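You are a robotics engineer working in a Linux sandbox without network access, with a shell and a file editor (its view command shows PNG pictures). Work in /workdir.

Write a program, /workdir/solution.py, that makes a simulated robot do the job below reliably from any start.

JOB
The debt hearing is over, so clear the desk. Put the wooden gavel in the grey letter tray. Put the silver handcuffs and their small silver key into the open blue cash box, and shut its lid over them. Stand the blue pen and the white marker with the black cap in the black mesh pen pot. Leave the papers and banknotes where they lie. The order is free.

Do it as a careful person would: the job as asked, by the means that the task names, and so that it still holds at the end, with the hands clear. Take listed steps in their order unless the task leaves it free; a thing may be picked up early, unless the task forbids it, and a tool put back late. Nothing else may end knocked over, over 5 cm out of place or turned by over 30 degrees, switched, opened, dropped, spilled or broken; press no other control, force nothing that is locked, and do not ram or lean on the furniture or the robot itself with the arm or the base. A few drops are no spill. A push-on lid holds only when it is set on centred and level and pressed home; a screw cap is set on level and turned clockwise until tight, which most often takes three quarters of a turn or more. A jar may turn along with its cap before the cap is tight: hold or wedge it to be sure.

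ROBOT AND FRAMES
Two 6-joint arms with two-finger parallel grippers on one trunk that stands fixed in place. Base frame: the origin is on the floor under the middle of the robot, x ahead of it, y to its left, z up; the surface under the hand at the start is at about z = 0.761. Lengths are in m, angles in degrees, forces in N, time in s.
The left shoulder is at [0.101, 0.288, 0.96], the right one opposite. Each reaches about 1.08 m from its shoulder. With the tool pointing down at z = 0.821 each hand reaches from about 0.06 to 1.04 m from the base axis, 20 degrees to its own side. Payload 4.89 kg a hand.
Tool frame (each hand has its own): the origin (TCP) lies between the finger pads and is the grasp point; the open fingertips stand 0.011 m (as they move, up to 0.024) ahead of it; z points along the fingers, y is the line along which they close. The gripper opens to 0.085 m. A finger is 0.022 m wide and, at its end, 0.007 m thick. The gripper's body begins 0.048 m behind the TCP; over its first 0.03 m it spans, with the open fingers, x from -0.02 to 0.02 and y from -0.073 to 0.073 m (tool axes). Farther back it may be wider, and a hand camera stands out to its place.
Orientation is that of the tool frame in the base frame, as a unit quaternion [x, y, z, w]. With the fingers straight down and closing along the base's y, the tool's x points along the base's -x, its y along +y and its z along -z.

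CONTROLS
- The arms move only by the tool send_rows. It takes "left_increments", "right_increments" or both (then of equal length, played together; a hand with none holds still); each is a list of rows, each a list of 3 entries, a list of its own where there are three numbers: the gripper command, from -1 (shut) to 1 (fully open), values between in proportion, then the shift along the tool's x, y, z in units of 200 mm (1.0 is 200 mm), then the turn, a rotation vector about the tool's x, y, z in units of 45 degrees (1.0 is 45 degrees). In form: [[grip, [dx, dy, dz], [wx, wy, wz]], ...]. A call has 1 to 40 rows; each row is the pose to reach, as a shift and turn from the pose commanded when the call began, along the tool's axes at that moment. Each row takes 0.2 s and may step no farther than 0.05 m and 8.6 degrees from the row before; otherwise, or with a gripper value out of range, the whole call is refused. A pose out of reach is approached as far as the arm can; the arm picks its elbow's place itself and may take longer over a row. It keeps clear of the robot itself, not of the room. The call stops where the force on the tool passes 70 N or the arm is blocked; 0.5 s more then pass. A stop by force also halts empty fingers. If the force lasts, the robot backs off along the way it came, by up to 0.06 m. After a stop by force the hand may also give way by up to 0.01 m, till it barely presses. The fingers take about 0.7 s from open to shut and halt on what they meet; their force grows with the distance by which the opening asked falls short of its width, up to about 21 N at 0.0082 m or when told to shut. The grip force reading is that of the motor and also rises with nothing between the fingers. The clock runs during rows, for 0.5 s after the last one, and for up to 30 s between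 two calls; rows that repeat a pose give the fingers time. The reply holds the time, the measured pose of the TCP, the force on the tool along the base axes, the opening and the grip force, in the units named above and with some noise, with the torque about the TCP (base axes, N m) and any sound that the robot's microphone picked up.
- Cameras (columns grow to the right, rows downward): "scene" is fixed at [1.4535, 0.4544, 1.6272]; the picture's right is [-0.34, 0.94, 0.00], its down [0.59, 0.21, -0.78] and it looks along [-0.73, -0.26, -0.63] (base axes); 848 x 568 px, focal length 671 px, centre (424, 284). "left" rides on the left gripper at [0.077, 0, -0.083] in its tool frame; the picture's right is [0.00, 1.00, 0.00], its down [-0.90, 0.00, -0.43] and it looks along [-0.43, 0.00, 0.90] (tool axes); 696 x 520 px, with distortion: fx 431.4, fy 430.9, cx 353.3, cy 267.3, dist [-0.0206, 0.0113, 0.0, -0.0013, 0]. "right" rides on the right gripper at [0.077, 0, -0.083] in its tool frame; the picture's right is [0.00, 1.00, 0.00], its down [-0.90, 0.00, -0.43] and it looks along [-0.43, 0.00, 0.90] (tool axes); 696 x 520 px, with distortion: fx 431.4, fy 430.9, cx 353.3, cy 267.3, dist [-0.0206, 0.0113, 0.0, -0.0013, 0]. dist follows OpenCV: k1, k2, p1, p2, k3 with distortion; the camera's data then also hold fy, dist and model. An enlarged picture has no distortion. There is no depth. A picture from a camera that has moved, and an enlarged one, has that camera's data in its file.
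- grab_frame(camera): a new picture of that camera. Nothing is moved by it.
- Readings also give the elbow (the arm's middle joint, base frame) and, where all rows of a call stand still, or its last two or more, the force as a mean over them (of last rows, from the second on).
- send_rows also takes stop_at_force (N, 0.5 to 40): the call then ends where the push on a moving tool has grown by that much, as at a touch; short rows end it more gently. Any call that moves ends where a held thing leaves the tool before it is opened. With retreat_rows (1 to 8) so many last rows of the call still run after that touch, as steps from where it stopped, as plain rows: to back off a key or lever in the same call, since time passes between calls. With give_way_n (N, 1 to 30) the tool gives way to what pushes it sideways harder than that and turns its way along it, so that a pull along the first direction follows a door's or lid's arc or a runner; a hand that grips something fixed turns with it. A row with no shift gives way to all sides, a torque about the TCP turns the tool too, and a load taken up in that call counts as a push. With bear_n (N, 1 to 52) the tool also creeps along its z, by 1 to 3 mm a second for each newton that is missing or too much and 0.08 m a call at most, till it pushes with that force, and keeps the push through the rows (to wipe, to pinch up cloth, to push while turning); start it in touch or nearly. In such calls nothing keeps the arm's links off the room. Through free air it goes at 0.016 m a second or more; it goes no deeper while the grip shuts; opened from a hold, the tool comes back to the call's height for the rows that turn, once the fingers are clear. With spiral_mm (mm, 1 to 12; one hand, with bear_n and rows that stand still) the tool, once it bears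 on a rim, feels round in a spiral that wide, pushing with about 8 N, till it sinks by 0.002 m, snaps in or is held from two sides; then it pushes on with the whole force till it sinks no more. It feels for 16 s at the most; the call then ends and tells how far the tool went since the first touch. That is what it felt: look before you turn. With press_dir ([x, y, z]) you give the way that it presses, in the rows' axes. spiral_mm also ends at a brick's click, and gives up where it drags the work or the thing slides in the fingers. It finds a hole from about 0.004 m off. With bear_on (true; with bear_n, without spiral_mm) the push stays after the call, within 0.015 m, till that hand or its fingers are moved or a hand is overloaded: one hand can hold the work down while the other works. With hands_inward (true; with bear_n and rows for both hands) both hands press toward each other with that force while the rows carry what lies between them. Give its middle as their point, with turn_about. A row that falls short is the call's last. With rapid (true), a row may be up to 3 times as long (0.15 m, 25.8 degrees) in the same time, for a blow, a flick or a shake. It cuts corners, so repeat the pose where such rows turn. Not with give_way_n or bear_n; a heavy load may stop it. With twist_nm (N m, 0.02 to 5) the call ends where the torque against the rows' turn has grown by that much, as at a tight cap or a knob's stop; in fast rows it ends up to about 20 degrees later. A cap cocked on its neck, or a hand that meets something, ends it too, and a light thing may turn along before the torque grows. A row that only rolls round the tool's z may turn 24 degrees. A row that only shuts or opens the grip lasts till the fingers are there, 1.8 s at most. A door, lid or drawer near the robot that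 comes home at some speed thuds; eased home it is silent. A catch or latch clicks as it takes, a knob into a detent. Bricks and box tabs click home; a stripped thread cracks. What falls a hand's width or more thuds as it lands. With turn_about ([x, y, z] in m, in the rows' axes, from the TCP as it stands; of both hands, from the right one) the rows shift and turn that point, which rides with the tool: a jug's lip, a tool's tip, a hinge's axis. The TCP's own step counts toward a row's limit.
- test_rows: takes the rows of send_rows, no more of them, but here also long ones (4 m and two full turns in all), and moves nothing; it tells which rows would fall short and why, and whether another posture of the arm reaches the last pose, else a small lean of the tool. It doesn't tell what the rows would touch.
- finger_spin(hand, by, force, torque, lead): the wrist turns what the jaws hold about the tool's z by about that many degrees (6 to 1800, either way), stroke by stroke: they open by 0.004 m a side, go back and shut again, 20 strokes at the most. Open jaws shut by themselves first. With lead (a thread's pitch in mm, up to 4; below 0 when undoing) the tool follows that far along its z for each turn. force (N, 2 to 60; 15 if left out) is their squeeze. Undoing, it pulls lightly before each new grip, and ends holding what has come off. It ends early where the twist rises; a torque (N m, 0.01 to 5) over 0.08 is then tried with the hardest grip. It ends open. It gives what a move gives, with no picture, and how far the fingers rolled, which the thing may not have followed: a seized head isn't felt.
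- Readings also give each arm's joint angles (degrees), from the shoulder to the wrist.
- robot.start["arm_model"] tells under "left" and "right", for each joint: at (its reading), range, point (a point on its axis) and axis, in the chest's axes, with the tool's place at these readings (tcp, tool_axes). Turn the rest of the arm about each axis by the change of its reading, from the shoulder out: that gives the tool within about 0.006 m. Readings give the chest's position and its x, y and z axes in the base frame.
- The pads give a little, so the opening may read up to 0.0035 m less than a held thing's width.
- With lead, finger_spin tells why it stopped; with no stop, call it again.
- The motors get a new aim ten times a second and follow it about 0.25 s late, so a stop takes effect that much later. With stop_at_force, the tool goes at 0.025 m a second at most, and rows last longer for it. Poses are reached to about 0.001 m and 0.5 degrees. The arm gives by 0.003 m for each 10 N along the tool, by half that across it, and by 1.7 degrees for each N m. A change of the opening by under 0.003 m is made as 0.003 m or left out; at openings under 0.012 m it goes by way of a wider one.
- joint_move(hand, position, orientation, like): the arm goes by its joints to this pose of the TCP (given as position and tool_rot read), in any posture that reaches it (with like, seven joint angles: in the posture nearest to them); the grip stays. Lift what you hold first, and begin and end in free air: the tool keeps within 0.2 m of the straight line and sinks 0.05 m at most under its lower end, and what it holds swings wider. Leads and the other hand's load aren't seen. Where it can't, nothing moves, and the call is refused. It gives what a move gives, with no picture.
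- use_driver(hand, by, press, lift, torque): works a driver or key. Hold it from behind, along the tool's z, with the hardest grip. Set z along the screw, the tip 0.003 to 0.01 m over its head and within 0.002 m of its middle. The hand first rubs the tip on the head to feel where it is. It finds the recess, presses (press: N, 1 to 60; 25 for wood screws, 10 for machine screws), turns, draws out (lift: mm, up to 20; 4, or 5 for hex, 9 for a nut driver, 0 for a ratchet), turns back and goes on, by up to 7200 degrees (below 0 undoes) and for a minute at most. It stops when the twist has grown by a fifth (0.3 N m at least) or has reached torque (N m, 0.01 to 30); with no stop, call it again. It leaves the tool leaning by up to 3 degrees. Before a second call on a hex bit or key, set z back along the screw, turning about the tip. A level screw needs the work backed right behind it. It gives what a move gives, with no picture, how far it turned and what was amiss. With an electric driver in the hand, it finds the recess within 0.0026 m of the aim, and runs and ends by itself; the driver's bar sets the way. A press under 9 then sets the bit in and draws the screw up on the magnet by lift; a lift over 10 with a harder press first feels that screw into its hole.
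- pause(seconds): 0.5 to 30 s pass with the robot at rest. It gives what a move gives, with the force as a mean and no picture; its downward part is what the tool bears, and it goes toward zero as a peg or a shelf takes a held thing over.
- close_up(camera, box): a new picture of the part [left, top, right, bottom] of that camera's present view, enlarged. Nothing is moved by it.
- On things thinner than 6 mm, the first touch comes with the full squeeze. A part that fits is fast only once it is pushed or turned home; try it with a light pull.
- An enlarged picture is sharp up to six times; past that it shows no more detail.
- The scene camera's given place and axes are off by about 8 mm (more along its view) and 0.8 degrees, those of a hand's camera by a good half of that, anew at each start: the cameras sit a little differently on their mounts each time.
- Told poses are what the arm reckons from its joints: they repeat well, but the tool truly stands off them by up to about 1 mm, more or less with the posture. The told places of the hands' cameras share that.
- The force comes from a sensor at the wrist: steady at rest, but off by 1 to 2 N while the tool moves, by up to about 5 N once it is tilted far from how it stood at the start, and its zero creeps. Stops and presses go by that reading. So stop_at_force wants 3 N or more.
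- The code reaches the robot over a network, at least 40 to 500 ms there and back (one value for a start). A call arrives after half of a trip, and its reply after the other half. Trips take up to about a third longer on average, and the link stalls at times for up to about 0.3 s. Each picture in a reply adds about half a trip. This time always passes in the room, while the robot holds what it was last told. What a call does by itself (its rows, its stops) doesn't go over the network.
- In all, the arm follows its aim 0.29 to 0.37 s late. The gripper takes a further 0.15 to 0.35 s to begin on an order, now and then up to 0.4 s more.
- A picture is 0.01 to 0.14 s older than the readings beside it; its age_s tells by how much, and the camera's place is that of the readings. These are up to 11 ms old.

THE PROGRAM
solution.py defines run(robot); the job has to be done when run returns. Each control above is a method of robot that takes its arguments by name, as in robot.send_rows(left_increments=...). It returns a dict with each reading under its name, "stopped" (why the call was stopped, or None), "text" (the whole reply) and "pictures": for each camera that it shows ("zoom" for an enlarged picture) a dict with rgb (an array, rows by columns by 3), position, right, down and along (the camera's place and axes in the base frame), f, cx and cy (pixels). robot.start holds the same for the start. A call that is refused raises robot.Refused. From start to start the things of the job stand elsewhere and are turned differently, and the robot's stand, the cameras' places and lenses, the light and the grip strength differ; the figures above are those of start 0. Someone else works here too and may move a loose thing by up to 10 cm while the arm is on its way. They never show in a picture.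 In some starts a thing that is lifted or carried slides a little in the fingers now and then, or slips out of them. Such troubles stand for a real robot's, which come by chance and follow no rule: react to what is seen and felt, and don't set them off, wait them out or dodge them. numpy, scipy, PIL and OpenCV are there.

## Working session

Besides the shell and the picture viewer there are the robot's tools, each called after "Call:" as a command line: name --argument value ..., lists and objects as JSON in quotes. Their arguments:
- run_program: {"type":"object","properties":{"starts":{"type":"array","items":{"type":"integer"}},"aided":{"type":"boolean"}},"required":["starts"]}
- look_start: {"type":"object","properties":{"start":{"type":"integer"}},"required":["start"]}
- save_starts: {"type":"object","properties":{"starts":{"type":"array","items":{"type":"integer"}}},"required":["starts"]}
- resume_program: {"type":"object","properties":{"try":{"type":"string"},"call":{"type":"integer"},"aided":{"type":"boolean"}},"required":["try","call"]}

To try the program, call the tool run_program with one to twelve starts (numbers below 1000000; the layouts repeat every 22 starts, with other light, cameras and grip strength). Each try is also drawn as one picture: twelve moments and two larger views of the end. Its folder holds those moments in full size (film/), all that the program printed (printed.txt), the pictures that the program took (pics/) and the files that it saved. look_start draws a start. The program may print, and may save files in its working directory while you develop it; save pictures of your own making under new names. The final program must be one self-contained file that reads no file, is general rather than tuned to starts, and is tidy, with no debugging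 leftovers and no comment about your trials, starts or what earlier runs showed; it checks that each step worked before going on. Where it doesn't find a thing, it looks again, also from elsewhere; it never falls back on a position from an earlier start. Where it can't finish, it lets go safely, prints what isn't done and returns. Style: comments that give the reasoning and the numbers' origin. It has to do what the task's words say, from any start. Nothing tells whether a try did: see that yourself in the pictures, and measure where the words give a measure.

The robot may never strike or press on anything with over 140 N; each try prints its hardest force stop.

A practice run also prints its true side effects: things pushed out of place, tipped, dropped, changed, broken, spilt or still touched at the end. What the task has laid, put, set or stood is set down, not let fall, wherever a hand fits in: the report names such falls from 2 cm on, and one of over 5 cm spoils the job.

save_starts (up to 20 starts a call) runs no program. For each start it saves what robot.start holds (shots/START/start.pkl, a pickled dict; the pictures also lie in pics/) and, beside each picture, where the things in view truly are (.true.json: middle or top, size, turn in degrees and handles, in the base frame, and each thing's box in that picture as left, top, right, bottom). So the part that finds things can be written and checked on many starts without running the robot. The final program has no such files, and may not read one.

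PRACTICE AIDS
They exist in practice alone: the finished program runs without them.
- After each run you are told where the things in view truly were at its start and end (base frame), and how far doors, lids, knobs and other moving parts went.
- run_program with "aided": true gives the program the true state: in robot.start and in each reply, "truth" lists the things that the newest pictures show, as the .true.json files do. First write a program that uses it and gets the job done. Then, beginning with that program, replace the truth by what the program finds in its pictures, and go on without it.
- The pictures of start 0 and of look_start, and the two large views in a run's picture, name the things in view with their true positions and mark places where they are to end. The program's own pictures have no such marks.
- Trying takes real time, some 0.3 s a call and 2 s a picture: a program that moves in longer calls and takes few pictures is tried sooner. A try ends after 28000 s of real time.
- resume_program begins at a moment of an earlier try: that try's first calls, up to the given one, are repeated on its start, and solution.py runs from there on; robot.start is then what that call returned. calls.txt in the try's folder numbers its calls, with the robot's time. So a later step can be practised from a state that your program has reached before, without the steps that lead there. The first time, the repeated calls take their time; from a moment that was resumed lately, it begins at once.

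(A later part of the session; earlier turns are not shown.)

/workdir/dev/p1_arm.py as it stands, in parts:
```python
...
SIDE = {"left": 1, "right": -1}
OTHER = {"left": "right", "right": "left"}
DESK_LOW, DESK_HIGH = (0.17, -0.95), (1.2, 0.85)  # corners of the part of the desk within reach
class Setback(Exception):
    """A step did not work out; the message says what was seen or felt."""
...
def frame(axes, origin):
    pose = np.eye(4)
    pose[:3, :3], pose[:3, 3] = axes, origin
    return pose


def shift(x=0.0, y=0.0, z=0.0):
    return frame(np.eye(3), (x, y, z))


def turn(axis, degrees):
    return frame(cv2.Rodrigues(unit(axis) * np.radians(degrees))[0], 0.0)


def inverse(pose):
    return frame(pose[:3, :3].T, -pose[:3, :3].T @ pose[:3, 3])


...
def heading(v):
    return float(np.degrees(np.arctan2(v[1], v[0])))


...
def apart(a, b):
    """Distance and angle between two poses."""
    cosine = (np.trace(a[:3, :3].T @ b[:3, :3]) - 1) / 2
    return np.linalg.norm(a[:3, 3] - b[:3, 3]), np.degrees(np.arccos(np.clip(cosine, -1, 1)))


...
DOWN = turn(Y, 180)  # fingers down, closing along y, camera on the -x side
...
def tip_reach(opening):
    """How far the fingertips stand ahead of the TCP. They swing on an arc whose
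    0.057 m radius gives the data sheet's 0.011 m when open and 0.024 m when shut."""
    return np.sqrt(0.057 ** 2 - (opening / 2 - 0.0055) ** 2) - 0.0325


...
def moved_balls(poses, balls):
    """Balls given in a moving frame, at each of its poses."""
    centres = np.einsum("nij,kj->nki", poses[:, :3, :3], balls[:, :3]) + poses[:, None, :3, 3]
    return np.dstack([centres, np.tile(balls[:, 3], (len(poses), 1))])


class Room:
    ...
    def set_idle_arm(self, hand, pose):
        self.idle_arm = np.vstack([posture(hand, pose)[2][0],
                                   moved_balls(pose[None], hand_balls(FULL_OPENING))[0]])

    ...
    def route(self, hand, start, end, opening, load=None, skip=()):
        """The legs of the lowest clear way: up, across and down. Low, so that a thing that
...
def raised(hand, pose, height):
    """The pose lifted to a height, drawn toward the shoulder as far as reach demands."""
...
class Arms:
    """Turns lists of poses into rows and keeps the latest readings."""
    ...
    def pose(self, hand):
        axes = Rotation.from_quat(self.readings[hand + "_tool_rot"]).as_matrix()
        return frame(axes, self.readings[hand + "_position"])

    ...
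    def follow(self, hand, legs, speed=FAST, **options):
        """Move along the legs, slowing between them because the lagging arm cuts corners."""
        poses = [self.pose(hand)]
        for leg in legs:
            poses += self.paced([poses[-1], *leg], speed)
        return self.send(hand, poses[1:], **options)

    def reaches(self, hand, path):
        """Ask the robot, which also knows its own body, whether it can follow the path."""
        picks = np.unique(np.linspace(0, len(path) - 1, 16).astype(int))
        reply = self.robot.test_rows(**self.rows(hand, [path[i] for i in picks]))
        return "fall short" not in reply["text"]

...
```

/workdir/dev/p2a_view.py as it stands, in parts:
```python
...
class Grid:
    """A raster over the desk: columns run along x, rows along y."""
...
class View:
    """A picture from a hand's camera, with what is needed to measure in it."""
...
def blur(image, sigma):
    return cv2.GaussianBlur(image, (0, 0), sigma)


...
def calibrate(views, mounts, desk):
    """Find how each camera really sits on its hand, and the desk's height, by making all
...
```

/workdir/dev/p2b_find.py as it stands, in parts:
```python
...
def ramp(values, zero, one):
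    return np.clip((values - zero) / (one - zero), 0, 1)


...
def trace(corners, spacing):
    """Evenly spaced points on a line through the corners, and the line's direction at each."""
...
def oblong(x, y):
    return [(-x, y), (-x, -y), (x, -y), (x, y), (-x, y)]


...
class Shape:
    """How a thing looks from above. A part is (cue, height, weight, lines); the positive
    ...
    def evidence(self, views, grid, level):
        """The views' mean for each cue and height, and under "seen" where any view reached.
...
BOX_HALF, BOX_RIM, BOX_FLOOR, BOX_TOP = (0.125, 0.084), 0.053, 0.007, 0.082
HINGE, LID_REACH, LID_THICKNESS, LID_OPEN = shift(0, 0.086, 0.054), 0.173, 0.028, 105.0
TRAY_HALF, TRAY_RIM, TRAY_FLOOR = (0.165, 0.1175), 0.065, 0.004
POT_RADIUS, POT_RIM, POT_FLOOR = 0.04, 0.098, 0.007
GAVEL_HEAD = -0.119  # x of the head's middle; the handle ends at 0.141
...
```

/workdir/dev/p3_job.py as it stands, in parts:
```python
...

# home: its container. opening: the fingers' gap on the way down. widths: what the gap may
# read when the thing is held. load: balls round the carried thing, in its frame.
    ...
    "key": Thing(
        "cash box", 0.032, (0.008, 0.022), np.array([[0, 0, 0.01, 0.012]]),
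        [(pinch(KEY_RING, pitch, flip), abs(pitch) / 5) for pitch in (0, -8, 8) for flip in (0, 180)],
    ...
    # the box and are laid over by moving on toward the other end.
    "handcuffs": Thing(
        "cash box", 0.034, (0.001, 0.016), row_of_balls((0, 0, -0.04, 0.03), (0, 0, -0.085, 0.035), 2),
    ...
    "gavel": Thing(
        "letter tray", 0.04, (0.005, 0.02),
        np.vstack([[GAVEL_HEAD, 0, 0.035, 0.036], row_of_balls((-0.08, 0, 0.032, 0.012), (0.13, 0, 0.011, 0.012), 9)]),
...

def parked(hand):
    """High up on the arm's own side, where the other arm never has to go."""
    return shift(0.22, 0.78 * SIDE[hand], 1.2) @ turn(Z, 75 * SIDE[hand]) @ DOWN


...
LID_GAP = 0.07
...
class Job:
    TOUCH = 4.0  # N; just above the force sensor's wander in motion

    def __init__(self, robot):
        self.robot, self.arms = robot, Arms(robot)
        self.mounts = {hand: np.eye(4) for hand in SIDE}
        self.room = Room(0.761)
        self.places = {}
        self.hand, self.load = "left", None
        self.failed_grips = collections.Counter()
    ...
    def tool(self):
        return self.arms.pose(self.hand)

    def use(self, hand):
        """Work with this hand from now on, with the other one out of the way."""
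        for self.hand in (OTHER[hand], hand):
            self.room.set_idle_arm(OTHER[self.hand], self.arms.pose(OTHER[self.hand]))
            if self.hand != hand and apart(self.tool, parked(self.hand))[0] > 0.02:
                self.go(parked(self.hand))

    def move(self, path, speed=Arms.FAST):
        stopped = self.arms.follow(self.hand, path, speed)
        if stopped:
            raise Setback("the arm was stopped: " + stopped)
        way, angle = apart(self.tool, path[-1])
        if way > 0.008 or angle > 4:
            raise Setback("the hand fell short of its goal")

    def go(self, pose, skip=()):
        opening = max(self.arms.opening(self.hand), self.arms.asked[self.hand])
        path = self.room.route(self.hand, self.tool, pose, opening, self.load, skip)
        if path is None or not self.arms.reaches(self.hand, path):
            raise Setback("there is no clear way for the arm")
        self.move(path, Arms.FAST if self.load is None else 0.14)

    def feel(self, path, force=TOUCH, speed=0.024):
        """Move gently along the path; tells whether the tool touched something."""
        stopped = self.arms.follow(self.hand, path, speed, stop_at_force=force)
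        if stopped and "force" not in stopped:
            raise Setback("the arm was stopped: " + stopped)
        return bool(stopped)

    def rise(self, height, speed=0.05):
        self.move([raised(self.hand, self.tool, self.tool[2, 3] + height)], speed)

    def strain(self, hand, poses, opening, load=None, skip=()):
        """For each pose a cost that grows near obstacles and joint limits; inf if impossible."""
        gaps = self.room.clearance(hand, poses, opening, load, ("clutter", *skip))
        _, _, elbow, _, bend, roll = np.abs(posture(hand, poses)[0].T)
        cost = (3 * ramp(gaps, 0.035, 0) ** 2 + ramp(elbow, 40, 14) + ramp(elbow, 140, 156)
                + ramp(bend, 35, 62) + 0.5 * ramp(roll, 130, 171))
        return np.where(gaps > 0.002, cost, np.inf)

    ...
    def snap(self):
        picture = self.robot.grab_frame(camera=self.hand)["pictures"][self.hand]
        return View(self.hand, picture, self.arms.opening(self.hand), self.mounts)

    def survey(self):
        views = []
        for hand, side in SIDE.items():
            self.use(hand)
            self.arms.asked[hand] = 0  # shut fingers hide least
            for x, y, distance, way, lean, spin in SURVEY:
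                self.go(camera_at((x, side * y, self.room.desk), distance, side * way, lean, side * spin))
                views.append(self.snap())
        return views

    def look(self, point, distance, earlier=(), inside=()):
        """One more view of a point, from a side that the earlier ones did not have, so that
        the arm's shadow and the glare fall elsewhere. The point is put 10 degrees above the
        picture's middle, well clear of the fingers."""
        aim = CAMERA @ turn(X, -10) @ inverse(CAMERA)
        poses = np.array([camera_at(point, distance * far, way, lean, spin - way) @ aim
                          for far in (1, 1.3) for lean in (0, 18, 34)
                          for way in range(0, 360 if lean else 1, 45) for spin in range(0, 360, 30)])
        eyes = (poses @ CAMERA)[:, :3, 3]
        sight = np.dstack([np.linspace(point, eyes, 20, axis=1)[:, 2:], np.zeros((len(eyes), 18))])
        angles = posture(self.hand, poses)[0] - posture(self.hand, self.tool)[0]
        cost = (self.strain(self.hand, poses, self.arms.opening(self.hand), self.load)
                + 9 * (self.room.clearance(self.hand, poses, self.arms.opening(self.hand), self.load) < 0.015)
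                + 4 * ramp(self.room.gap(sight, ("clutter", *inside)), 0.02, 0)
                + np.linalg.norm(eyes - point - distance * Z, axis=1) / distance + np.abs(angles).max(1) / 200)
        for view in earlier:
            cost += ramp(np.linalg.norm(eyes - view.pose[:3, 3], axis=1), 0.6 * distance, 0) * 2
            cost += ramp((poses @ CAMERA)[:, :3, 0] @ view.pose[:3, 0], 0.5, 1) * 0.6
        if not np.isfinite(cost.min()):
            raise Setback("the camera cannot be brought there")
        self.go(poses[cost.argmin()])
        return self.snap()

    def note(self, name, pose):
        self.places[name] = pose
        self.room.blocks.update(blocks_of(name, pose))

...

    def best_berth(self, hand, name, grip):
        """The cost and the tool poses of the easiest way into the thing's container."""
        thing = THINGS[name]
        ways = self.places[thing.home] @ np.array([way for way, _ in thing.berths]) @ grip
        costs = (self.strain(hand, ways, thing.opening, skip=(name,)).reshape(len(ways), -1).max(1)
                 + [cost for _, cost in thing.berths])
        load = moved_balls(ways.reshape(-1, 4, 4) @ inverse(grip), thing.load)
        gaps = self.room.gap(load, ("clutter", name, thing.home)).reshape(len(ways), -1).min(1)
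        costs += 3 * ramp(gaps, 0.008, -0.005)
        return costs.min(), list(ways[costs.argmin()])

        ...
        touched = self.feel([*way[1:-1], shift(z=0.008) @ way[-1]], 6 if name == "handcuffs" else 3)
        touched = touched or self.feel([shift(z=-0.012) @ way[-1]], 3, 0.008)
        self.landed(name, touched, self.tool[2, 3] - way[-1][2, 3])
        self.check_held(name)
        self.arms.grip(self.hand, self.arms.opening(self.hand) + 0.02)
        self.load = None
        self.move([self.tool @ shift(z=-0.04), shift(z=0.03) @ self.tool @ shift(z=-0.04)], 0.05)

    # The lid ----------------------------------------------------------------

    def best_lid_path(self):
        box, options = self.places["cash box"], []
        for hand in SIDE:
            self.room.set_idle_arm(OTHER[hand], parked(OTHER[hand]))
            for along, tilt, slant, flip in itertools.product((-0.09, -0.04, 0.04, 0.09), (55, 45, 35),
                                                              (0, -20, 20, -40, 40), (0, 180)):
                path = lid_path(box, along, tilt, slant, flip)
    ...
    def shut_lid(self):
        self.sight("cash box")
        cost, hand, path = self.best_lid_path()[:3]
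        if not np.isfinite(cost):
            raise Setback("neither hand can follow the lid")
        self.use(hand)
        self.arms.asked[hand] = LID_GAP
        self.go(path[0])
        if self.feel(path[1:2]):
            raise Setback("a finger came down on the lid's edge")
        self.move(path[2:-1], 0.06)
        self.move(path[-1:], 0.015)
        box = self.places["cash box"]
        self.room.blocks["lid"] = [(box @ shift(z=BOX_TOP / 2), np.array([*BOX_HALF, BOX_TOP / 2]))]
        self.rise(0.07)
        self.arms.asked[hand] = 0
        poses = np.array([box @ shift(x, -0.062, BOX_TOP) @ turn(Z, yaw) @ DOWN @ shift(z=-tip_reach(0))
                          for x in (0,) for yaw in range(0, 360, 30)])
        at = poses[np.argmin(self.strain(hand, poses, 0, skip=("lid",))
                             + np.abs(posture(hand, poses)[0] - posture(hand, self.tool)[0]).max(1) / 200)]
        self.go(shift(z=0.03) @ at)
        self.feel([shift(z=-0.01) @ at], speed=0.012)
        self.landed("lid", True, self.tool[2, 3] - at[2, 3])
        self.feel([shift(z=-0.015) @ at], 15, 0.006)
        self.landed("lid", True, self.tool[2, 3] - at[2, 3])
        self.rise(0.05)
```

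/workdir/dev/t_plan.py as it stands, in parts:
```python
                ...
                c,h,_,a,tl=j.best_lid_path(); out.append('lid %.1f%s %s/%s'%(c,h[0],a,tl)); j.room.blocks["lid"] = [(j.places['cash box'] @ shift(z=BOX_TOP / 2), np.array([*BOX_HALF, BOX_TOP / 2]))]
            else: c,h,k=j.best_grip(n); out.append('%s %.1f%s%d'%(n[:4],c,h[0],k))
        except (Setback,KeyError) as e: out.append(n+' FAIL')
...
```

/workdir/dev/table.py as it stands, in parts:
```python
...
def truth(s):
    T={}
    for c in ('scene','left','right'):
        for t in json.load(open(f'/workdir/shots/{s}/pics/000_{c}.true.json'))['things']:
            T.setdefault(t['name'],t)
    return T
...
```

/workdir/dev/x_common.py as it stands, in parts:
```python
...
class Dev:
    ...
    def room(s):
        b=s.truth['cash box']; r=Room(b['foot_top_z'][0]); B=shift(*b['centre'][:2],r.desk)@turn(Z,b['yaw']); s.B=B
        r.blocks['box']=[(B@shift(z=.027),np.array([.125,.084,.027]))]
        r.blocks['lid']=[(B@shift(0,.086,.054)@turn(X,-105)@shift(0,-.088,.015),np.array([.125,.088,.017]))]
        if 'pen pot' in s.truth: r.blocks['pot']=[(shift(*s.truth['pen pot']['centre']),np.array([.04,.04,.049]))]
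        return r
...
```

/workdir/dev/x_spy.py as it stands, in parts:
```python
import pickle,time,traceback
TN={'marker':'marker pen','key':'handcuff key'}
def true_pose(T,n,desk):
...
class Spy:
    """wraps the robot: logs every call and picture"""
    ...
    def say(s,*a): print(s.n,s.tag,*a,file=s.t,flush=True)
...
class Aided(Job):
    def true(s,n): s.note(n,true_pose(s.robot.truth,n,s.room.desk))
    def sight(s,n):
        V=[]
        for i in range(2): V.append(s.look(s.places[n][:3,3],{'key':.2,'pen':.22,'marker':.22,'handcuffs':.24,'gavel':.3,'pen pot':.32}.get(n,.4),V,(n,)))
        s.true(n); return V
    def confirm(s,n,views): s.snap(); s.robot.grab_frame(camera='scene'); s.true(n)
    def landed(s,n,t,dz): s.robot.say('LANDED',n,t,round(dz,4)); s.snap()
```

```bash
cd /workdir/dev && python3 - <<'EOF'
s=open('p3_job.py').read()
a=s.index('# home: its container'); b=s.index('def parked(')
s=s[:a]+'''# pose: the tool in the thing's frame. opening: the fingers' gap on the way down.
# width: what the gap reads when the thing is held.
Grip = collections.namedtuple("Grip", "pose opening width cost")
# way: the thing's poses, in the container's frame, from above it down to where it rests.
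Berth = collections.namedtuple("Berth", "way cost")
# home: its container. load: balls round the carried thing, in its own frame.
Thing = collections.namedtuple("Thing", "home load grips berths")

FINGER_HALF_WIDTH = 0.011
HOVER = 0.045  # from here the camera sees the gripping place just past the fingertips
CLUTTER = 0.07  # no small thing on the desk is taller than the gavel's head
FLIPS = (0, 180)  # the camera may be on either side


def pinch(x, pitch, flip, opening=0.01):
    """A grip across a thing's length with the fingers' lowest corner on the desk at x."""
    return (shift(x) @ turn(Y, pitch) @ shift(-np.sign(pitch) * FINGER_HALF_WIDTH) @ turn(Z, flip)
            @ DOWN @ shift(z=-tip_reach(opening)))


def describe_key():
    """The fingers ride up over the thin ring and bit, and are as wide as the bare shaft is
    long. So they take the shaft with one corner only, or else the key from end to end."""
    grips = [Grip(pinch(x, pitch, flip), 0.02, 0.0036, abs(pitch) / 60)
             for x, pitch in ((-0.003, 22), (-0.005, 38), (-0.01, -24), (-0.008, -38)) for flip in FLIPS]
    grips += [Grip(turn(Z, 90) @ pinch(0, 0, flip, 0.041), 0.051, 0.041, 1.5) for flip in FLIPS]
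    berths = [Berth([shift(x, -0.02, z) @ turn(Z, yaw) for z in (BOX_RIM + 0.03, BOX_FLOOR)], abs(x) * 5)
              for x in (-0.05, 0, 0.05) for yaw in range(0, 360, 30)]
    return Thing("cash box", np.linspace((-0.012, 0, 0.009, 0.009), (0.012, 0, 0.009, 0.009), 2), grips, berths)


def laying(way):
    """Held by the middle link the cuffs hang 0.115 m down. Once they land, moving on
    sideways lays them over, where going straight down would leave them in a heap."""
    return [shift(way * x, 0, z) for x, z in
            ((-0.055, 0.2), (-0.055, 0.128), (-0.02, 0.099), (0.02, 0.059), (0.045, 0.019), (0.047, 0.002))]


def describe_handcuffs():
    """Taken by the chain, which keeps the fingers off the release levers on the locks."""
    grips = [Grip(turn(Z, yaw) @ pinch(np.sign(pitch) * 0.003, pitch, flip), 0.034, 0.006, (abs(pitch) + abs(yaw)) / 15)
             for pitch, yaw in ((0, 0), (-10, 0), (10, 0), *itertools.product((-25, 25), (0, -20, 20)))
             for flip in FLIPS]
    berths = [Berth([shift(0, -0.015, BOX_FLOOR) @ pose @ turn(Z, yaw) for pose in laying(way)], 0)
              for way in (-1, 1) for yaw in FLIPS]
    return Thing("cash box", np.array([(0, 0, -0.04, 0.03), (0, 0, -0.085, 0.035)]), grips, berths)


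def describe_gavel():
    """Taken by the sloping handle, just before or behind its bead, where it balances; the
    fingertips pass its axis by 12 mm. It lies so far out that the hand has to lean.
    Along the tray's diagonal it has 3 cm to spare on every side."""
    grips = [Grip(shift(x, 0, 0.024 - 0.105 * x) @ turn(Y, 6) @ turn(X, roll) @ turn(Y, pitch - 6) @ turn(Z, flip)
                  @ DOWN @ shift(z=0.012 - tip_reach(0.01)), 0.04, 0.011, (pitch ** 2 + 2 * roll ** 2) / 2000)
             for x, pitch in ((-0.034, -20), (-0.034, 0), (-0.071, 10), (-0.071, 25), (-0.071, 40))
             for roll in (0, -14, 14, -28, 28) for flip in FLIPS]
    berths = [Berth([shift(z=z) @ turn(Z, yaw + end) for z in (TRAY_RIM + 0.03, TRAY_FLOOR)], (28 - abs(yaw)) / 20)
              for yaw in (-28, -14, 0, 14, 28) for end in FLIPS]
    handle = np.linspace((-0.08, 0, 0.032, 0.012), (0.13, 0, 0.011, 0.012), 9)
    return Thing("letter tray", np.vstack([(GAVEL_HEAD, 0, 0.035, 0.036), handle]), grips, berths)


def describe_pen(length, radius):
    """Taken near one end with the fingers slanting toward the other, the foot, so that the
    hand leans only moderately when the pen stands. It is set down already leaning, as it
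    will stay, and its foot passes the rim near the middle of the pot."""
    grips = [Grip(turn(Z, end) @ pinch(0.026 - length / 2, -pitch, flip), 2 * radius + 0.014, 2 * radius,
                  abs(pitch - 28) / 40) for end in FLIPS for pitch in (15, 28, 42) for flip in FLIPS]
    berths = []
    for way, lean, aside in itertools.product(range(0, 360, 30), (8, 18), (-0.016, 0, 0.016)):
        attitude = turn(Y, 90 - lean) @ shift(-length / 2, 0, -radius)
        foot = np.tan(np.radians(lean)) * (POT_RIM - POT_FLOOR) / 2
        feet = [(0, aside / 2, POT_RIM + 0.04), (0, aside / 2, POT_RIM - 0.005),
                (foot / 3, aside, 0.7 * POT_RIM), (foot, aside, POT_FLOOR)]
        berths.append(Berth([turn(Z, way) @ shift(*place) @ attitude for place in feet],
                            (18 - lean) / 40 + abs(aside) * 20))
    load = np.linspace((radius - length / 2, 0, radius, radius), (length / 2 - radius, 0, radius, radius), 12)
    return Thing("pen pot", load, grips, berths)


THINGS = {"key": describe_key(), "handcuffs": describe_handcuffs(), "gavel": describe_gavel(),
          "marker": describe_pen(0.135, 0.009), "pen": describe_pen(0.142, 0.005)}


def blocks_of(name, pose):
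    """The room that a container or the gavel takes up."""
    def block(place, half_x, half_y, height):
        return pose @ place @ shift(z=height / 2), np.array([half_x, half_y, height / 2])

    def walls(half_x, half_y, height):
        return [wall for side in (-1, 1) for wall in (block(shift(side * half_x), 0.002, half_y, height),
                                                      block(shift(0, side * half_y), half_x, 0.002, height))]

    if name == "cash box":
        lid = HINGE @ turn(X, -LID_OPEN) @ shift(0, -LID_REACH / 2)
        return {name: walls(*BOX_HALF, BOX_RIM), "lid": [block(lid, BOX_HALF[0], LID_REACH / 2, LID_THICKNESS)]}
    if name == "letter tray":
        return {name: walls(*TRAY_HALF, TRAY_RIM)}
    if name == "pen pot":
        return {name: [block(turn(Z, yaw) @ shift(POT_RADIUS - 0.002), 0.002, 0.016, POT_RIM)
                       for yaw in range(0, 360, 45)]}
    if name == "gavel":
        return {name: [block(shift(GAVEL_HEAD), 0.023, 0.023, CLUTTER), block(shift(0.02), 0.12, 0.01, 0.035)]}
    return {}


'''+s[b:]
s=s.replace('''    def move(self, path, speed=Arms.FAST):
        stopped = self.arms.follow(self.hand, path, speed)
        if stopped:
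            raise Setback("the arm was stopped: " + stopped)
        way, angle = apart(self.tool, path[-1])
        if way > 0.008 or angle > 4:
            raise Setback("the hand fell short of its goal")

    def go(self, pose, skip=()):
        opening = max(self.arms.opening(self.hand), self.arms.asked[self.hand])
        path = self.room.route(self.hand, self.tool, pose, opening, self.load, skip)
        if path is None or not self.arms.reaches(self.hand, path):
            raise Setback("there is no clear way for the arm")
        self.move(path, Arms.FAST if self.load is None else 0.14)
''','''    def move(self, *legs, speed=0.05):
        stopped = self.arms.follow(self.hand, legs, speed)
        if stopped:
            raise Setback("the arm was stopped: " + stopped)

    def go(self, pose, skip=()):
        legs = self.room.route(self.hand, self.tool, pose, self.arms.opening(self.hand), self.load, skip)
        if legs is None or not self.arms.reaches(self.hand, np.concatenate(legs)):
            raise Setback("there is no clear way for the arm")
        self.move(*legs, speed=Arms.FAST if self.load is None else 0.14)
        way, angle = apart(self.tool, pose)
        if way > 0.008 or angle > 4:
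            raise Setback("the hand fell short of its goal")

    def open_to(self, opening):
        if opening != self.arms.asked[self.hand]:
            self.arms.grip(self.hand, opening)
''')
s=s.replace("self.arms.follow(self.hand, path, speed, stop_at_force=force)","self.arms.follow(self.hand, [path], speed, stop_at_force=force)")
s=s.replace("self.move([raised(self.hand, self.tool, self.tool[2, 3] + height)], speed)","self.move([raised(self.hand, self.tool, self.tool[2, 3] + height)], speed=speed)")
s=s.replace("self.arms.asked[hand] = 0  # shut","self.open_to(0)  # shut")
a=s.index('    def best_berth('); b=s.index('    # The lid ---')
s=s[:a]+'''    def berth_costs(self, hand, name, held, ways):
        """How hard each way of setting down is for a thing held by the tool pose `held`."""
        costs = self.strain(hand, ways @ held, 0.035, skip=(name,))
        gaps = self.room.gap(moved_balls(ways.reshape(-1, 4, 4), THINGS[name].load),
                             ("clutter", name, THINGS[name].home))
        return (costs + 3 * ramp(gaps, 0.008, -0.005)).reshape(len(ways), -1).max(1)

    def best_berth(self, hand, name, held):
        """The cost and the tool poses of the easiest way into the thing's container."""
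        thing = THINGS[name]
        ways = self.places[thing.home] @ np.array([berth.way for berth in thing.berths])
        costs = self.berth_costs(hand, name, held, ways) + [berth.cost for berth in thing.berths]
        return costs.min(), list(ways[costs.argmin()] @ held)

    def best_grip(self, name, place, hands=tuple(SIDE)):
        """Cost, hand and number of the grip that suits both ends of the trip best. A hand that
        can only take the thing, but not reach its container, costs HAND_OVER more."""
        options = [(np.inf, self.hand, 0)]
        for hand in hands:
            self.room.set_idle_arm(OTHER[hand], parked(OTHER[hand]))
            for number, grip in enumerate(THINGS[name].grips):
                at = place @ grip.pose
                cost = grip.cost + self.strain(hand, [at, shift(z=HOVER) @ at], grip.opening, skip=(name,)).max()
                if np.isfinite(cost):
                    cost += min(self.best_berth(hand, name, self.in_hand(name, grip))[0], self.HAND_OVER)
                    options.append((cost + self.failed_grips[name, number], hand, number))
        self.room.set_idle_arm(OTHER[self.hand], self.arms.pose(OTHER[self.hand]))
        return min(options)

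    @staticmethod
    def in_hand(name, grip):
        """A pen may go in either end first; its frame is turned so that +x is the foot."""
        reverse = THINGS[name].home == "pen pot" and grip.pose[0, 3] > 0
        return turn(Z, 180) @ grip.pose if reverse else grip.pose

    def check_held(self, name, grip):
        gap = self.arms.opening(self.hand)
        if gap < 0.001 or abs(gap - grip.width) > 0.007:
            raise Setback(f"the fingers stand {gap:.4f} m apart, not on the {name}")

    def take(self, name):
        thing = THINGS[name]
        self.use(self.best_grip(name, self.places[name])[1])
        views = self.sight(name)
        cost, hand, number = self.best_grip(name, self.places[name])
        if not np.isfinite(cost):
            raise Setback(f"neither hand can get at the {name}")
        grip = thing.grips[number]
        self.use(hand)
        self.open_to(grip.opening)
        self.go(shift(z=HOVER) @ self.places[name] @ grip.pose, skip=(name,))
        self.confirm(name, views)
        at = self.places[name] @ grip.pose
        self.failed_grips[name, number] += 1
        self.move([shift(z=HOVER - 0.01) @ at])
        if name == "gavel":
            if self.feel([at]):
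                raise Setback("the fingers met something beside the gavel")
        else:
            if self.feel([shift(z=0.006) @ at]) or not self.feel([shift(z=-0.01) @ at], speed=0.008):
                raise Setback(f"the fingers did not come down on the desk beside the {name}")
            # The fingertips advance as they shut; the key is too thin for any more room under them.
            lift = tip_reach(grip.width) - tip_reach(grip.opening) + (0 if name == "key" else 0.0005)
            self.move([shift(z=lift) @ self.tool])
        if grip.width > 0.012:  # met at speed, a light thing squirts out from under the pads
            self.open_to(grip.width + 0.002)
            self.open_to(grip.width - 0.0011)
        self.open_to(0)
        self.check_held(name, grip)
        self.load = moved_balls(inverse(grip.pose)[None], thing.load)[0]
        self.room.blocks.pop(name, None)
        self.rise(HOVER)
        self.check_held(name, grip)
        self.failed_grips[name, number] -= 1
        return grip

    def put(self, name, grip):
        held = self.in_hand(name, grip)
        cost, way = self.best_berth(self.hand, name, held)
        if not np.isfinite(cost):
            return self.hand_over(name, grip)
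        self.go(way[0])
        self.confirm(THINGS[name].home, [])
        way = self.best_berth(self.hand, name, held)[1]
        self.set_down(name, grip, way)
        return True

    def set_down(self, name, grip, way):
        self.go(way[0])
        self.check_held(name, grip)
        force = 6 if name == "handcuffs" else 3
        touched = self.feel([*way[1:-1], shift(z=0.008) @ way[-1]], force)
        touched = touched or self.feel([shift(z=-0.012) @ way[-1]], 3, 0.008)
        self.landed(name, touched, self.tool[2, 3] - way[-1][2, 3])
        self.open_to(self.arms.opening(self.hand) + 0.018)
        self.load = None
        back = self.tool @ shift(z=-0.03)
        self.move([back, shift(z=0.04) @ back])

    def hand_over(self, name, grip):
        """Set the thing down on a bare part of the desk that both hands reach."""
        held, load = self.in_hand(name, grip), THINGS[name].load
        spots = np.array([shift(x, y, self.room.desk) @ turn(Z, yaw) for x in np.arange(0.35, 0.86, 0.03)
                          for y in np.arange(-0.24, 0.25, 0.03) for yaw in range(0, 360, 30)])
        way = np.array(laying(1) if name == "handcuffs" else [shift(z=0.1), np.eye(4)])
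        print_ = moved_balls(spots, np.linspace((-0.09, 0, 0, 0), (0.06, 0, 0, 0), 6) if name == "handcuffs" else load)
        costs = (self.berth_costs(self.hand, name, held, spots[:, None] @ way)
                 + 10 * self.untidiness(print_[..., :2]).max(1) + 9 * ramp(self.room.gap(print_, ("clutter",)), 0.07, 0.02))
        for i in np.argsort(costs)[:60]:
            if np.isfinite(costs[i]) and self.best_grip(name, spots[i], [OTHER[self.hand]])[0] < 3:
                self.set_down(name, grip, list(spots[i] @ way @ held))
                self.note(name, spots[i])
                return False
        raise Setback(f"there is no bare spot to hand the {name} over")

'''+s[b:]
s=s.replace("    TOUCH = 4.0 ","    HAND_OVER = 8.0\n    TOUCH = 4.0 ")
s=s.replace("        self.arms.asked[hand] = LID_GAP\n","        self.open_to(LID_GAP)\n").replace("        self.arms.asked[hand] = 0\n","        self.open_to(0)\n")
s=s.replace("self.move(path[2:-1], 0.06)","self.move(path[2:-1], speed=0.06)").replace("self.move(path[-1:], 0.015)","self.move(path[-1:], speed=0.015)")
s=s.replace("self.load) < 0.015)","self.load) < 0.04)").replace('''        self.go(poses[cost.argmin()])
''','''        self.go(poses[cost.argmin()])
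        self.open_to(0)
''')
s=s.replace('''    def note(self''','''    def untidiness(self, points):
        """0 where the survey saw nothing but bare wood within 4 cm, up to 1 elsewhere."""
        grid = Grid(DESK_LOW, DESK_HIGH, BARE_DESK.step)
        maps = BARE_DESK.evidence(self.overview, grid, self.room.desk)
        untidy = cv2.dilate(blur(np.abs(maps["edge", 0]) + 0.3 * (1 - maps["wood", 0]), 2), np.ones((21, 21), np.uint8))
        cells = (points - grid.low) / grid.step
        return ndimage.map_coordinates(untidy, [cells[..., 1], cells[..., 0]], order=1, cval=1)

    def note(self''')
open('p3_job.py','w').write(s)
open('p2b_find.py','a').write('''BARE_DESK = Shape(0.004, 0, [("edge", 0, -1, [oblong(0.04, 0.04)]), ("wood", 0, 1, [oblong(0.04, 0.04)])])
''')
s=open('x_spy.py').read()
s=s.replace("    def confirm(s,n,views): s.snap(); s.robot.grab_frame(camera='scene'); s.true(n)","""    def confirm(s,n,views):
        s.snap(); old=s.places[n]; s.true(n)
        if n in THINGS and (apart(old,s.places[n])[0]>.012 or apart(old,s.places[n])[1]>10): raise Setback('moved')""")
open('x_spy.py','w').write(s)
EOF
cat > x_aided.py <<'EOF'
def run(robot):
    r=Spy(robot); j=Aided(r)
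    j.room.blocks['clutter']=[(shift(.7,0,j.room.desk),np.array([.5,1,CLUTTER]))]
    r.tag='survey'; j.overview=[View(h,r.start['pictures'][h],.085,j.mounts) for h in SIDE]+j.survey()
    j.room.desk=calibrate(j.overview,j.mounts,j.room.desk); pickle.dump((j.mounts,j.room.desk),open('cal.pkl','wb'))
    for n in ('cash box','letter tray','pen pot',*THINGS): j.true(n)
    for n in ('key','handcuffs','lid','gavel','marker','pen'):
        for attempt in range(3):
            try:
                if n=='lid':
                    r.tag='lid'; j.shut_lid(); r.tag='check lid'; V=[]
                    for i in range(2): V.append(j.look(j.places['cash box'][:3,3],.4,V,('lid','cash box')))
                    break
                r.tag='take '+n; g=j.take(n); j.snap(); r.say('force',j.arms.force(j.hand),r.last[j.hand+'_wrist_torque']); r.tag='put '+n
                if not j.put(n,g): continue
                r.tag='check '+n; j.sight(THINGS[n].home)
                if n=='marker':
                    t=r.truth['marker pen']; P=j.places['pen pot']; d=np.subtract(t['centre'],P[:3,3]); a=t['yaw'] if np.cos(np.radians(heading(d)-t['yaw']))>0 else t['yaw']+180
                    j.room.blocks['marker']=[(shift(*t['centre'])@turn(Z,a)@turn(Y,-58),np.array([.067,.008,.008]))]
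                break
            except Setback as e:
                print(r.n,r.tag,str(e)[:90]); r.say('SETBACK',e)
                try:
                    j.snap(); r.grab_frame(camera='scene')
                    if j.load is None or j.arms.opening(j.hand)<.001: j.arms.grip(j.hand,.03)
                    else: return
                    j.load=None; j.rise(.08)
                    if n!='lid': j.true(n)
                except Setback as e: print(e)
EOF
sed -i 's/c,h,k=j.best_grip(n)/c,h,k=j.best_grip(n,j.places[n])/' t_plan.py; python3 t_plan.py | tail -22 | cut -c1-110 | head -14
cat p1_arm.py p2a_view.py p2b_find.py p3_job.py x_spy.py x_aided.py > ../solution.py
```

```text
0 key 0.9l5 | hand 2.5l3 | lid 0.5l -0.04/(55, 0) | gave 1.1l19 | mark 3.2r7 | pen 2.6r7 1.4
1 key 0.7l5 | hand 0.9l0 | lid 2.1l -0.04/(55, -40) | gave 9.4l19 | mark 1.9r2 | pen 1.4r2 1.5
2 key 1.3l5 | hand 3.0r13 | lid 0.2l -0.04/(55, 0) | gave 0.9l28 | mark 1.9l8 | pen 1.4l8 1.5
3 key 0.7r1 | hand 0.7r0 | lid 0.9l 0.04/(55, 0) | gave 1.8r38 | mark 2.5r6 | pen 1.4r8 1.4
4 key 0.6l5 | hand 0.7l0 | lid 2.3l -0.09/(55, -40) | gave 0.9l18 | mark 1.9r8 | pen 1.6r9 1.7
5 key 0.8l5 | hand 4.1l9 | lid 0.2l -0.04/(55, 0) | gave 0.8l28 | mark 2.0l2 | pen 1.9r9 1.6
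6 key 0.6l5 | hand 1.3l0 | lid 1.2l -0.09/(55, -20) | gave 0.8l28 | mark 2.2r2 | pen 1.5r9 1.6
7 key 0.4l0 | hand 2.4r13 | lid 0.2l -0.04/(55, 0) | gave 1.7r39 | mark 2.0l8 | pen 1.5r9 1.5
8 key 0.7r0 | hand 0.7r0 | lid 1.4l 0.04/(35, 0) | gave 0.9r34 | mark 2.2r9 | pen 1.4r2 1.5
9 key 0.7l1 | hand 0.7r0 | lid 0.9r 0.04/(55, 0) | gave 0.6r34 | mark 1.9r2 | pen 1.4r2 1.6
10 key 0.7l0 | hand 0.7l0 | lid 1.3l -0.04/(55, -20) | gave 0.8r35 | mark 1.9r8 | pen 1.4r2 1.7
11 key 0.5r0 | hand 1.0r0 | lid 0.2l -0.04/(55, 0) | gave 1.8l39 | mark 2.0r8 | pen 1.4r8 1.5
12 key 0.6r5 | hand 2.5r13 | lid 2.1l -0.04/(35, 0) | gave 1.6r38 | mark 1.9r2 | pen 1.4r2 1.4
13 key 0.8l4 | hand 2.7l3 | lid 0.4l -0.04/(55, 0) | gave infl0 | mark 1.9l2 | pen 1.9r2 1.6
```

Call:
run_program --starts '[1,2,16]' --aided true

```text
start 1: the program ran to its end; ended at 134 s after 93 calls; force stops 0; side effects: cuff link is still touched; cuff link is still touched; cuff link is still touched; picture: runs/011_start1/film.png
truly, at the start (base frame, m): gavel middle [0.993, 0.017, 0.793], turned -111.0 degrees; tray top [0.523, -0.51, 0.773], turned -111.0 degrees; handcuffs middle [0.879, 0.094, 0.774], turned -88.0 degrees; cash box middle [0.508, 0.51, 0.796], turned -86.0 degrees; handcuff key middle [0.575, 0.015, 0.771], turned -61.0 degrees; cash box lid middle [0.637, 0.52, 0.903], turned to 105.0 degrees (shut 0.0, open 105.0); pen middle [0.776, -0.243, 0.774], turned -69.0 degrees; pen pot middle [0.512, -0.09, 0.818], turned 104.0 degrees; marker pen middle [0.909, -0.201, 0.778], turned 0.0 degrees
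truly, at the end (base frame, m): gavel middle [0.993, 0.017, 0.793], turned -111.0 degrees; tray top [0.523, -0.51, 0.773], turned -111.0 degrees; handcuffs middle [0.871, 0.071, 0.783], turned -84.0 degrees; cash box middle [0.508, 0.51, 0.796], turned -86.0 degrees; handcuff key middle [0.488, 0.508, 0.775], turned -117.0 degrees; cash box lid middle [0.637, 0.52, 0.903], turned to 105.0 degrees (shut 0.0, open 105.0); pen middle [0.776, -0.243, 0.774], turned -69.0 degrees; pen pot middle [0.512, -0.09, 0.818], turned 104.0 degrees; marker pen middle [0.909, -0.201, 0.778], turned 0.0 degrees; chain link middle [0.843, 0.021, 0.819], turned to 20.0 degrees (shut 0.0, open 100.0); chain link middle [0.844, -0.002, 0.819], turned to 1.6 degrees (shut 0.0, open 100.0); chain link middle [0.845, 0.031, 0.806], turned to 62.0 degrees (shut 0.0, open 100.0); chain swivel middle [0.85, -0.015, 0.819], turned to -33.1 degrees (shut 0.0, open 100.0); chain swivel middle [0.847, 0.033, 0.793], turned to 20.2 degrees (shut 0.0, open 180.0); right cuff middle [0.877, -0.001, 0.796], turned to 20.3 degrees (shut 0.0, open 180.0); left release lever middle [0.848, 0.065, 0.786], slid to -0.0 (shut 0.0, open 0.003)
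truly, parts that move: cash box lid turns from 0 (shut) to 105 (open) degrees: 105 at the start, 105 to 105 on the way, 105 at the end; chain swivel turns from 0 (shut) to 180 (open) degrees: -5.5 at the start, -5.5 to -5.5 on the way, -5.5 at the end; chain link turns from 0 (shut) to 100 (open) degrees: 2.7 at the start, 2.6 to 3.5 on the way, 3.5 at the end; chain link turns from 0 (shut) to 100 (open) degrees: -2 at the start, -2.2 to -2 on the way, -2.2 at the end; left cuff bow turns from 0 (shut) to 110 (open) degrees: 0 at the start, 0 to 0 on the way, 0 at the end; chain link turns from 0 (shut) to 100 (open) degrees: 1.8 at the start, 1.8 to 2.2 on the way, 2.2 at the end; right cuff turns from 0 (shut) to 180 (open) degrees: -1 at the start, -1 to 20.4 on the way, 20.3 at the end; right cuff bow turns from 0 (shut) to 110 (open) degrees: 0 at the start, 0 to 0 on the way, 0 at the end
91 put handcuffs there is no clear way for the arm

start 2: the program ran to its end; ended at 241 s after 153 calls; force stops 0; side effects: gavel is still touched; picture: runs/011_start2/film.png
truly, at the start (base frame, m): gavel middle [0.958, 0.049, 0.789], turned -115.0 degrees; tray top [0.355, -0.27, 0.769], turned -172.0 degrees; handcuffs middle [0.849, 0.133, 0.769], turned -92.0 degrees; cash box middle [0.571, 0.358, 0.791], turned 82.0 degrees; handcuff key middle [0.353, 0.239, 0.766], turned 92.0 degrees; cash box lid middle [0.443, 0.376, 0.899], turned to 105.0 degrees (shut 0.0, open 105.0); pen middle [0.727, -0.254, 0.77], turned 171.0 degrees; pen pot middle [0.336, -0.021, 0.814], turned 0.0 degrees; marker pen middle [0.76, -0.174, 0.774], turned -170.0 degrees; highlighter middle [0.79, 0.383, 0.773], turned -17.0 degrees; calculator middle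 [0.844, 0.491, 0.775], turned -100.0 degrees; ruler middle [0.715, 0.695, 0.766], turned -91.0 degrees
truly, at the end (base frame, m): gavel middle [0.959, 0.049, 0.834], turned -115.0 degrees; tray top [0.355, -0.27, 0.769], turned -172.0 degrees; handcuffs middle [0.849, 0.133, 0.769], turned -92.0 degrees; cash box middle [0.572, 0.358, 0.791], turned 82.0 degrees; cash box lid middle [0.574, 0.357, 0.841], turned to -0.0 degrees (shut 0.0, open 105.0); pen middle [0.727, -0.254, 0.77], turned 171.0 degrees; pen pot middle [0.336, -0.021, 0.814], turned 0.0 degrees; marker pen middle [0.76, -0.174, 0.774], turned -170.0 degrees; policy sheet middle [1.04, 0.08, 0.765], its own corners [[0.904, -0.04, 0.765], [1.108, -0.089, 0.765], [1.177, 0.2, 0.765], [0.973, 0.249, 0.765]], 100% lying open; contract sheet middle [0.884, 0.097, 0.765], its own corners [[0.766, 0.235, 0.765], [0.715, 0.031, 0.765], [1.003, -0.041, 0.765], [1.054, 0.163, 0.765]], 100% lying open; banknote middle [0.96, 0.222, 0.765], its own corners [[0.964, 0.307, 0.765], [0.896, 0.166, 0.765], [0.956, 0.137, 0.765], [1.024, 0.278, 0.765]], 100% lying open; banknote middle [0.913, 0.204, 0.766], its own corners [[0.866, 0.274, 0.765], [0.895, 0.121, 0.765], [0.96, 0.133, 0.767], [0.931, 0.286, 0.766]], 100% lying open; banknote middle [0.92, 0.208, 0.765], its own corners [[0.877, 0.281, 0.765], [0.897, 0.127, 0.765], [0.962, 0.135, 0.766], [0.943, 0.29, 0.765]], 100% lying open; left cuff bow middle [0.867, 0.133, 0.77], turned to -0.0 degrees (shut 0.0, open 110.0); banknote middle [0.888, 0.202, 0.766], its own corners [[0.84, 0.272, 0.765], [0.871, 0.119, 0.765], [0.935, 0.131, 0.767], [0.905, 0.284, 0.765]], 100% lying open; banknote middle [0.888, 0.206, 0.766], its own corners [[0.856, 0.285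, 0.765], [0.854, 0.129, 0.765], [0.92, 0.128, 0.768], [0.922, 0.284, 0.766]], 100% lying open
truly, parts that move: cash box lid turns from 0 (shut) to 105 (open) degrees: 105 at the start, -0 to 105 on the way, -0 at the end; chain swivel turns from 0 (shut) to 180 (open) degrees: -5.5 at the start, -5.5 to -5.5 on the way, -5.5 at the end; chain link turns from 0 (shut) to 100 (open) degrees: 2.7 at the start, 2.7 to 2.7 on the way, 2.7 at the end; chain link turns from 0 (shut) to 100 (open) degrees: -2 at the start, -2 to -2 on the way, -2 at the end; chain link turns from 0 (shut) to 100 (open) degrees: 1.8 at the start, 1.8 to 1.8 on the way, 1.8 at the end; left cuff bow turns from 0 (shut) to 110 (open) degrees: 0 at the start, 0 to 0 on the way, -0 at the end; right cuff turns from 0 (shut) to 180 (open) degrees: -1 at the start, -1 to -1 on the way, -1 at the end; chain swivel turns from 0 (shut) to 180 (open) degrees: -5.5 at the start, -5.5 to -5.5 on the way, -5.5 at the end
76 take handcuffs there is no clear way for the arm
81 take handcuffs there is no clear way for the arm
86 take handcuffs there is no clear way for the arm
129 take gavel there is no clear way for the arm
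151 put gavel there is no clear way for the arm

start 16: the program ran to its end; ended at 632 s after 380 calls; force stops 0; side effects: none; picture: runs/011_start16/film.png
truly, at the start (base frame, m): gavel middle [0.931, -0.205, 0.789], turned -117.0 degrees; tray top [0.453, -0.654, 0.769], turned 150.0 degrees; handcuffs middle [0.826, -0.117, 0.769], turned -94.0 degrees; cash box middle [0.403, 0.317, 0.791], turned 16.0 degrees; handcuff key middle [0.415, -0.044, 0.766], turned 174.0 degrees; cash box lid middle [0.368, 0.442, 0.899], turned to 105.0 degrees (shut 0.0, open 105.0); pen middle [0.73, -0.506, 0.77], turned 34.0 degrees; pen pot middle [0.314, -0.134, 0.814], turned 151.0 degrees; marker pen middle [0.764, -0.415, 0.774], turned -17.0 degrees
truly, at the end (base frame, m): gavel middle [0.453, -0.654, 0.792], turned -149.0 degrees; tray top [0.453, -0.654, 0.769], turned 150.0 degrees; handcuffs middle [0.823, -0.12, 0.769], turned -98.0 degrees; cash box middle [0.387, 0.342, 0.791], turned 1.0 degrees; cash box lid middle [0.385, 0.472, 0.899], turned to 105.0 degrees (shut 0.0, open 105.0); pen middle [0.291, -0.124, 0.836], turned 114.0 degrees; pen pot middle [0.314, -0.134, 0.814], turned 151.0 degrees; marker pen middle [0.306, -0.119, 0.835], turned 119.0 degrees
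truly, parts that move: cash box lid turns from 0 (shut) to 105 (open) degrees: 105 at the start, 105 to 105 on the way, 105 at the end; chain swivel turns from 0 (shut) to 180 (open) degrees: -5.5 at the start, -6.9 to -4 on the way, -6.9 at the end; chain link turns from 0 (shut) to 100 (open) degrees: 2.7 at the start, 2.7 to 2.8 on the way, 2.8 at the end; left cuff bow turns from 0 (shut) to 110 (open) degrees: 0 at the start, 0 to 0 on the way, -0 at the end; chain link turns from 0 (shut) to 100 (open) degrees: -2 at the start, -2.8 to -2 on the way, -2.4 at the end; chain link turns from 0 (shut) to 100 (open) degrees: 1.8 at the start, 1.2 to 1.8 on the way, 1.7 at the end; right release lever slides from 0 (shut) to 3 (open) mm: -0 at the start, -0 to -0 on the way, -0 at the end; left release lever slides from 0 (shut) to 3 (open) mm: -0 at the start, -0 to -0 on the way, -0 at the end
58 put key the arm was stopped: stopped in row 19 (left hand): the held thing left the tool; the comm
114 take handcuffs the fingers stand 0.0000 m apart, not on the handcuffs
134 take handcuffs the fingers stand 0.0000 m apart, not on the handcuffs
154 take handcuffs the fingers stand 0.0000 m apart, not on the handcuffs
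162 lid there is no clear way for the arm
170 lid there is no clear way for the arm
178 lid there is no clear way for the arm
238 put marker the arm was stopped: stopped in row 30 (right hand): the held thing left the tool; the com
253 take marker there is no clear way for the arm
314 take pen the arm was stopped: stopped in row 5 (right hand): the held thing left the tool; the comm
339 put pen the arm was stopped: stopped in row 24 (right hand): the held thing left the tool; the com
```

```bash
cd /workdir/dev && cat > tr.sh <<'EOF'
#!/bin/bash
# tr.sh RUN from to
awk -v a=$2 -v b=$3 '$1>=a && $1<=b' /workdir/runs/$1/trace.txt | grep -v "truth \(chain\|left\|right\|banknote\)" | sed -e 's/stopped in row \([0-9]*\) ([a-z]* hand): /STOP\1 /; s/the force on the tool changed.*tool got/touch/; s/; the commanded pose is now the measured one//; s/, / /g' | cut -c1-140
EOF
chmod +x tr.sh; ./tr.sh 011_start16 52 116 | grep "truth\|STOP\|SETB\|LAND\|w 0.0 F.*\[.*[1-9]\.[0-9]\]"; echo; ./tr.sh 011_start16 179 400 | grep "truth\|STOP\|LAND\|force"
```

```text
54 take key   truth handcuff key [0.415 -0.043 0.811] 173.0 1 
58 put key l t91 [0.406 0.1813 0.925] w 0.0 F [0.3 0.1 -0.8]  STOP19 the held thing left the tool thud
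58 put key   truth handcuff key [0.431 0.13 0.766] -8.0 178 
58 put key SETBACK the arm was stopped: STOP19 the held thing left the tool
64 take key   truth cash box [0.389 0.34 0.796] 3.0 4 
64 take key   truth cash box lid [0.381 0.477 0.895] None None 105.0
77 take key r t123 [0.4269 0.1303 0.7915] w 0.0199 F [0.1 -0.1 0.4] 4.0 STOP6 touch 
80 take key   truth handcuff key [0.431 0.13 0.811] -6.0 178 
84 put key   truth handcuff key [0.393 0.319 0.849] -82.0 178 
87 put key   truth handcuff key [0.389 0.321 0.849] -87.0 178 
88 put key   truth handcuff key [0.389 0.321 0.781] -87.0 179 
89 put key r t146 [0.3885 0.3252 0.7956] w 0.0036 F [-0.3 -1.0 0.0] 3 STOP10 touch 
89 put key   truth handcuff key [0.389 0.321 0.77] -87.0 179 
89 put key LANDED key True -0.0029
95 check key r t155 [0.4133 0.2944 1.0637] w 0.0 F [0.1 -0.4 -1.3]   
112 take handcuffs r t182 [0.7814 -0.1899 0.7935] w 0.034 F [-0.5 0.2 2.0] 4.0 STOP7 touch 
114 take handcuffs SETBACK the fingers stand 0.0000 m apart not on the handcuffs

197 take gavel   truth gavel [0.931 -0.205 0.833] -117.0 6 
199 take gavel force [-0.17 -1.06 -1.99] [0.15 -0.03 0.02]
201 put gavel   truth gavel [0.454 -0.655 0.886] -148.0 6 
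205 put gavel   truth gavel [0.452 -0.653 0.8] -148.0 7 
206 put gavel r t332 [0.5098 -0.6151 0.8115] w 0.0137 F [0.2 -0.7 0.4] 3 STOP8 touch 
206 put gavel   truth gavel [0.453 -0.653 0.792] -149.0 6 
206 put gavel LANDED gavel True -0.0005
229 take marker r t369 [0.7224 -0.4018 0.791] w 0.0319 F [-0.6 -1.3 2.3] 4.0 STOP6 touch 
234 take marker   truth marker pen [0.764 -0.416 0.819] -17.0 0 
236 take marker force [-0.87 -1.07 -0.63] [0.14 -0.11 0.05]
238 put marker r t385 [0.3895 -0.1803 1.0032] w 0.0 F [0.9 0.0 0.1]  STOP30 the held thing left the tool thud
238 put marker   truth marker pen [0.369 -0.282 0.774] 42.0 18 
238 put marker SETBACK the arm was stopped: STOP30 the held thing left the tool
271 take marker l t440 [0.4019 -0.2531 0.79] w 0.0319 F [-0.1 -0.7 0.4] 4.0 STOP8 touch 
276 take marker   truth marker pen [0.37 -0.283 0.819] 42.0 17 
278 take marker force [ 0.23 -0.06 -1.  ] [-0.01 0.07 -0.04]
280 put marker   truth marker pen [0.31 -0.126 0.969] 122.0 83 
284 put marker   truth marker pen [0.313 -0.132 0.846] 120.0 82 
285 put marker l t469 [0.3182 -0.1418 0.8823] w 0.0192 F [-0.2 0.2 -1.5] 3 STOP9 touch 
285 put marker   truth marker pen [0.313 -0.132 0.837] 120.0 82 
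285 put marker LANDED marker True -0.0015
287 put marker   truth marker pen [0.306 -0.119 0.835] 120.0 71 
299 take pen   truth binder clip [1.104 -0.471 0.773] -64.0 0 
311 take pen r t512 [0.7688 -0.4801 0.7915] w 0.0239 F [1.0 0.3 0.2] 4.0 STOP6 touch 
314 take pen r t517 [0.7684 -0.4804 0.8373] w 0.0 F [0.4 0.3 -1.0]  STOP5 the held thing left the tool 
314 take pen   truth pen [0.737 -0.503 0.77] 35.0 0 
314 take pen SETBACK the arm was stopped: STOP5 the held thing left the tool
322 take pen   truth binder clip [0.857 -0.493 0.773] 16.0 0 
329 take pen   truth binder clip [1.104 -0.471 0.773] -64.0 0 
332 take pen r t545 [0.7755 -0.4766 0.7916] w 0.0239 F [0.6 0.2 0.0] 4.0 STOP8 touch 
335 take pen   truth pen [0.737 -0.504 0.814] 34.0 2 
337 take pen force [ 0.9   0.61 -1.35] [-0.16 0.15 0.01]
339 put pen r t558 [0.4926 -0.275 0.9956] w 0.0 F [0.3 -1.1 -1.6]  STOP24 the held thing left the tool 
339 put pen   truth pen [0.479 -0.281 0.769] 72.0 36 
339 put pen SETBACK the arm was stopped: STOP24 the held thing left the tool
358 take pen l t593 [0.4939 -0.2367 0.7904] w 0.0239 F [0.0 0.2 0.5] 4.0 STOP8 touch 
361 take pen   truth pen [0.479 -0.281 0.814] 70.0 42 
363 take pen force [-0.26 -0.54 -0.32] [0.06 -0.04 0.01]
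365 put pen   truth pen [0.301 -0.129 0.974] 113.0 85 
369 put pen   truth pen [0.297 -0.138 0.85] 114.0 85 
370 put pen l t618 [0.3045 -0.152 0.8884] w 0.0091 F [0.0 0.2 -0.4] 3 STOP10 touch 
370 put pen   truth pen [0.297 -0.138 0.839] 114.0 85 
370 put pen LANDED pen True -0.0029
372 put pen   truth pen [0.291 -0.124 0.836] 114.0 78 
```

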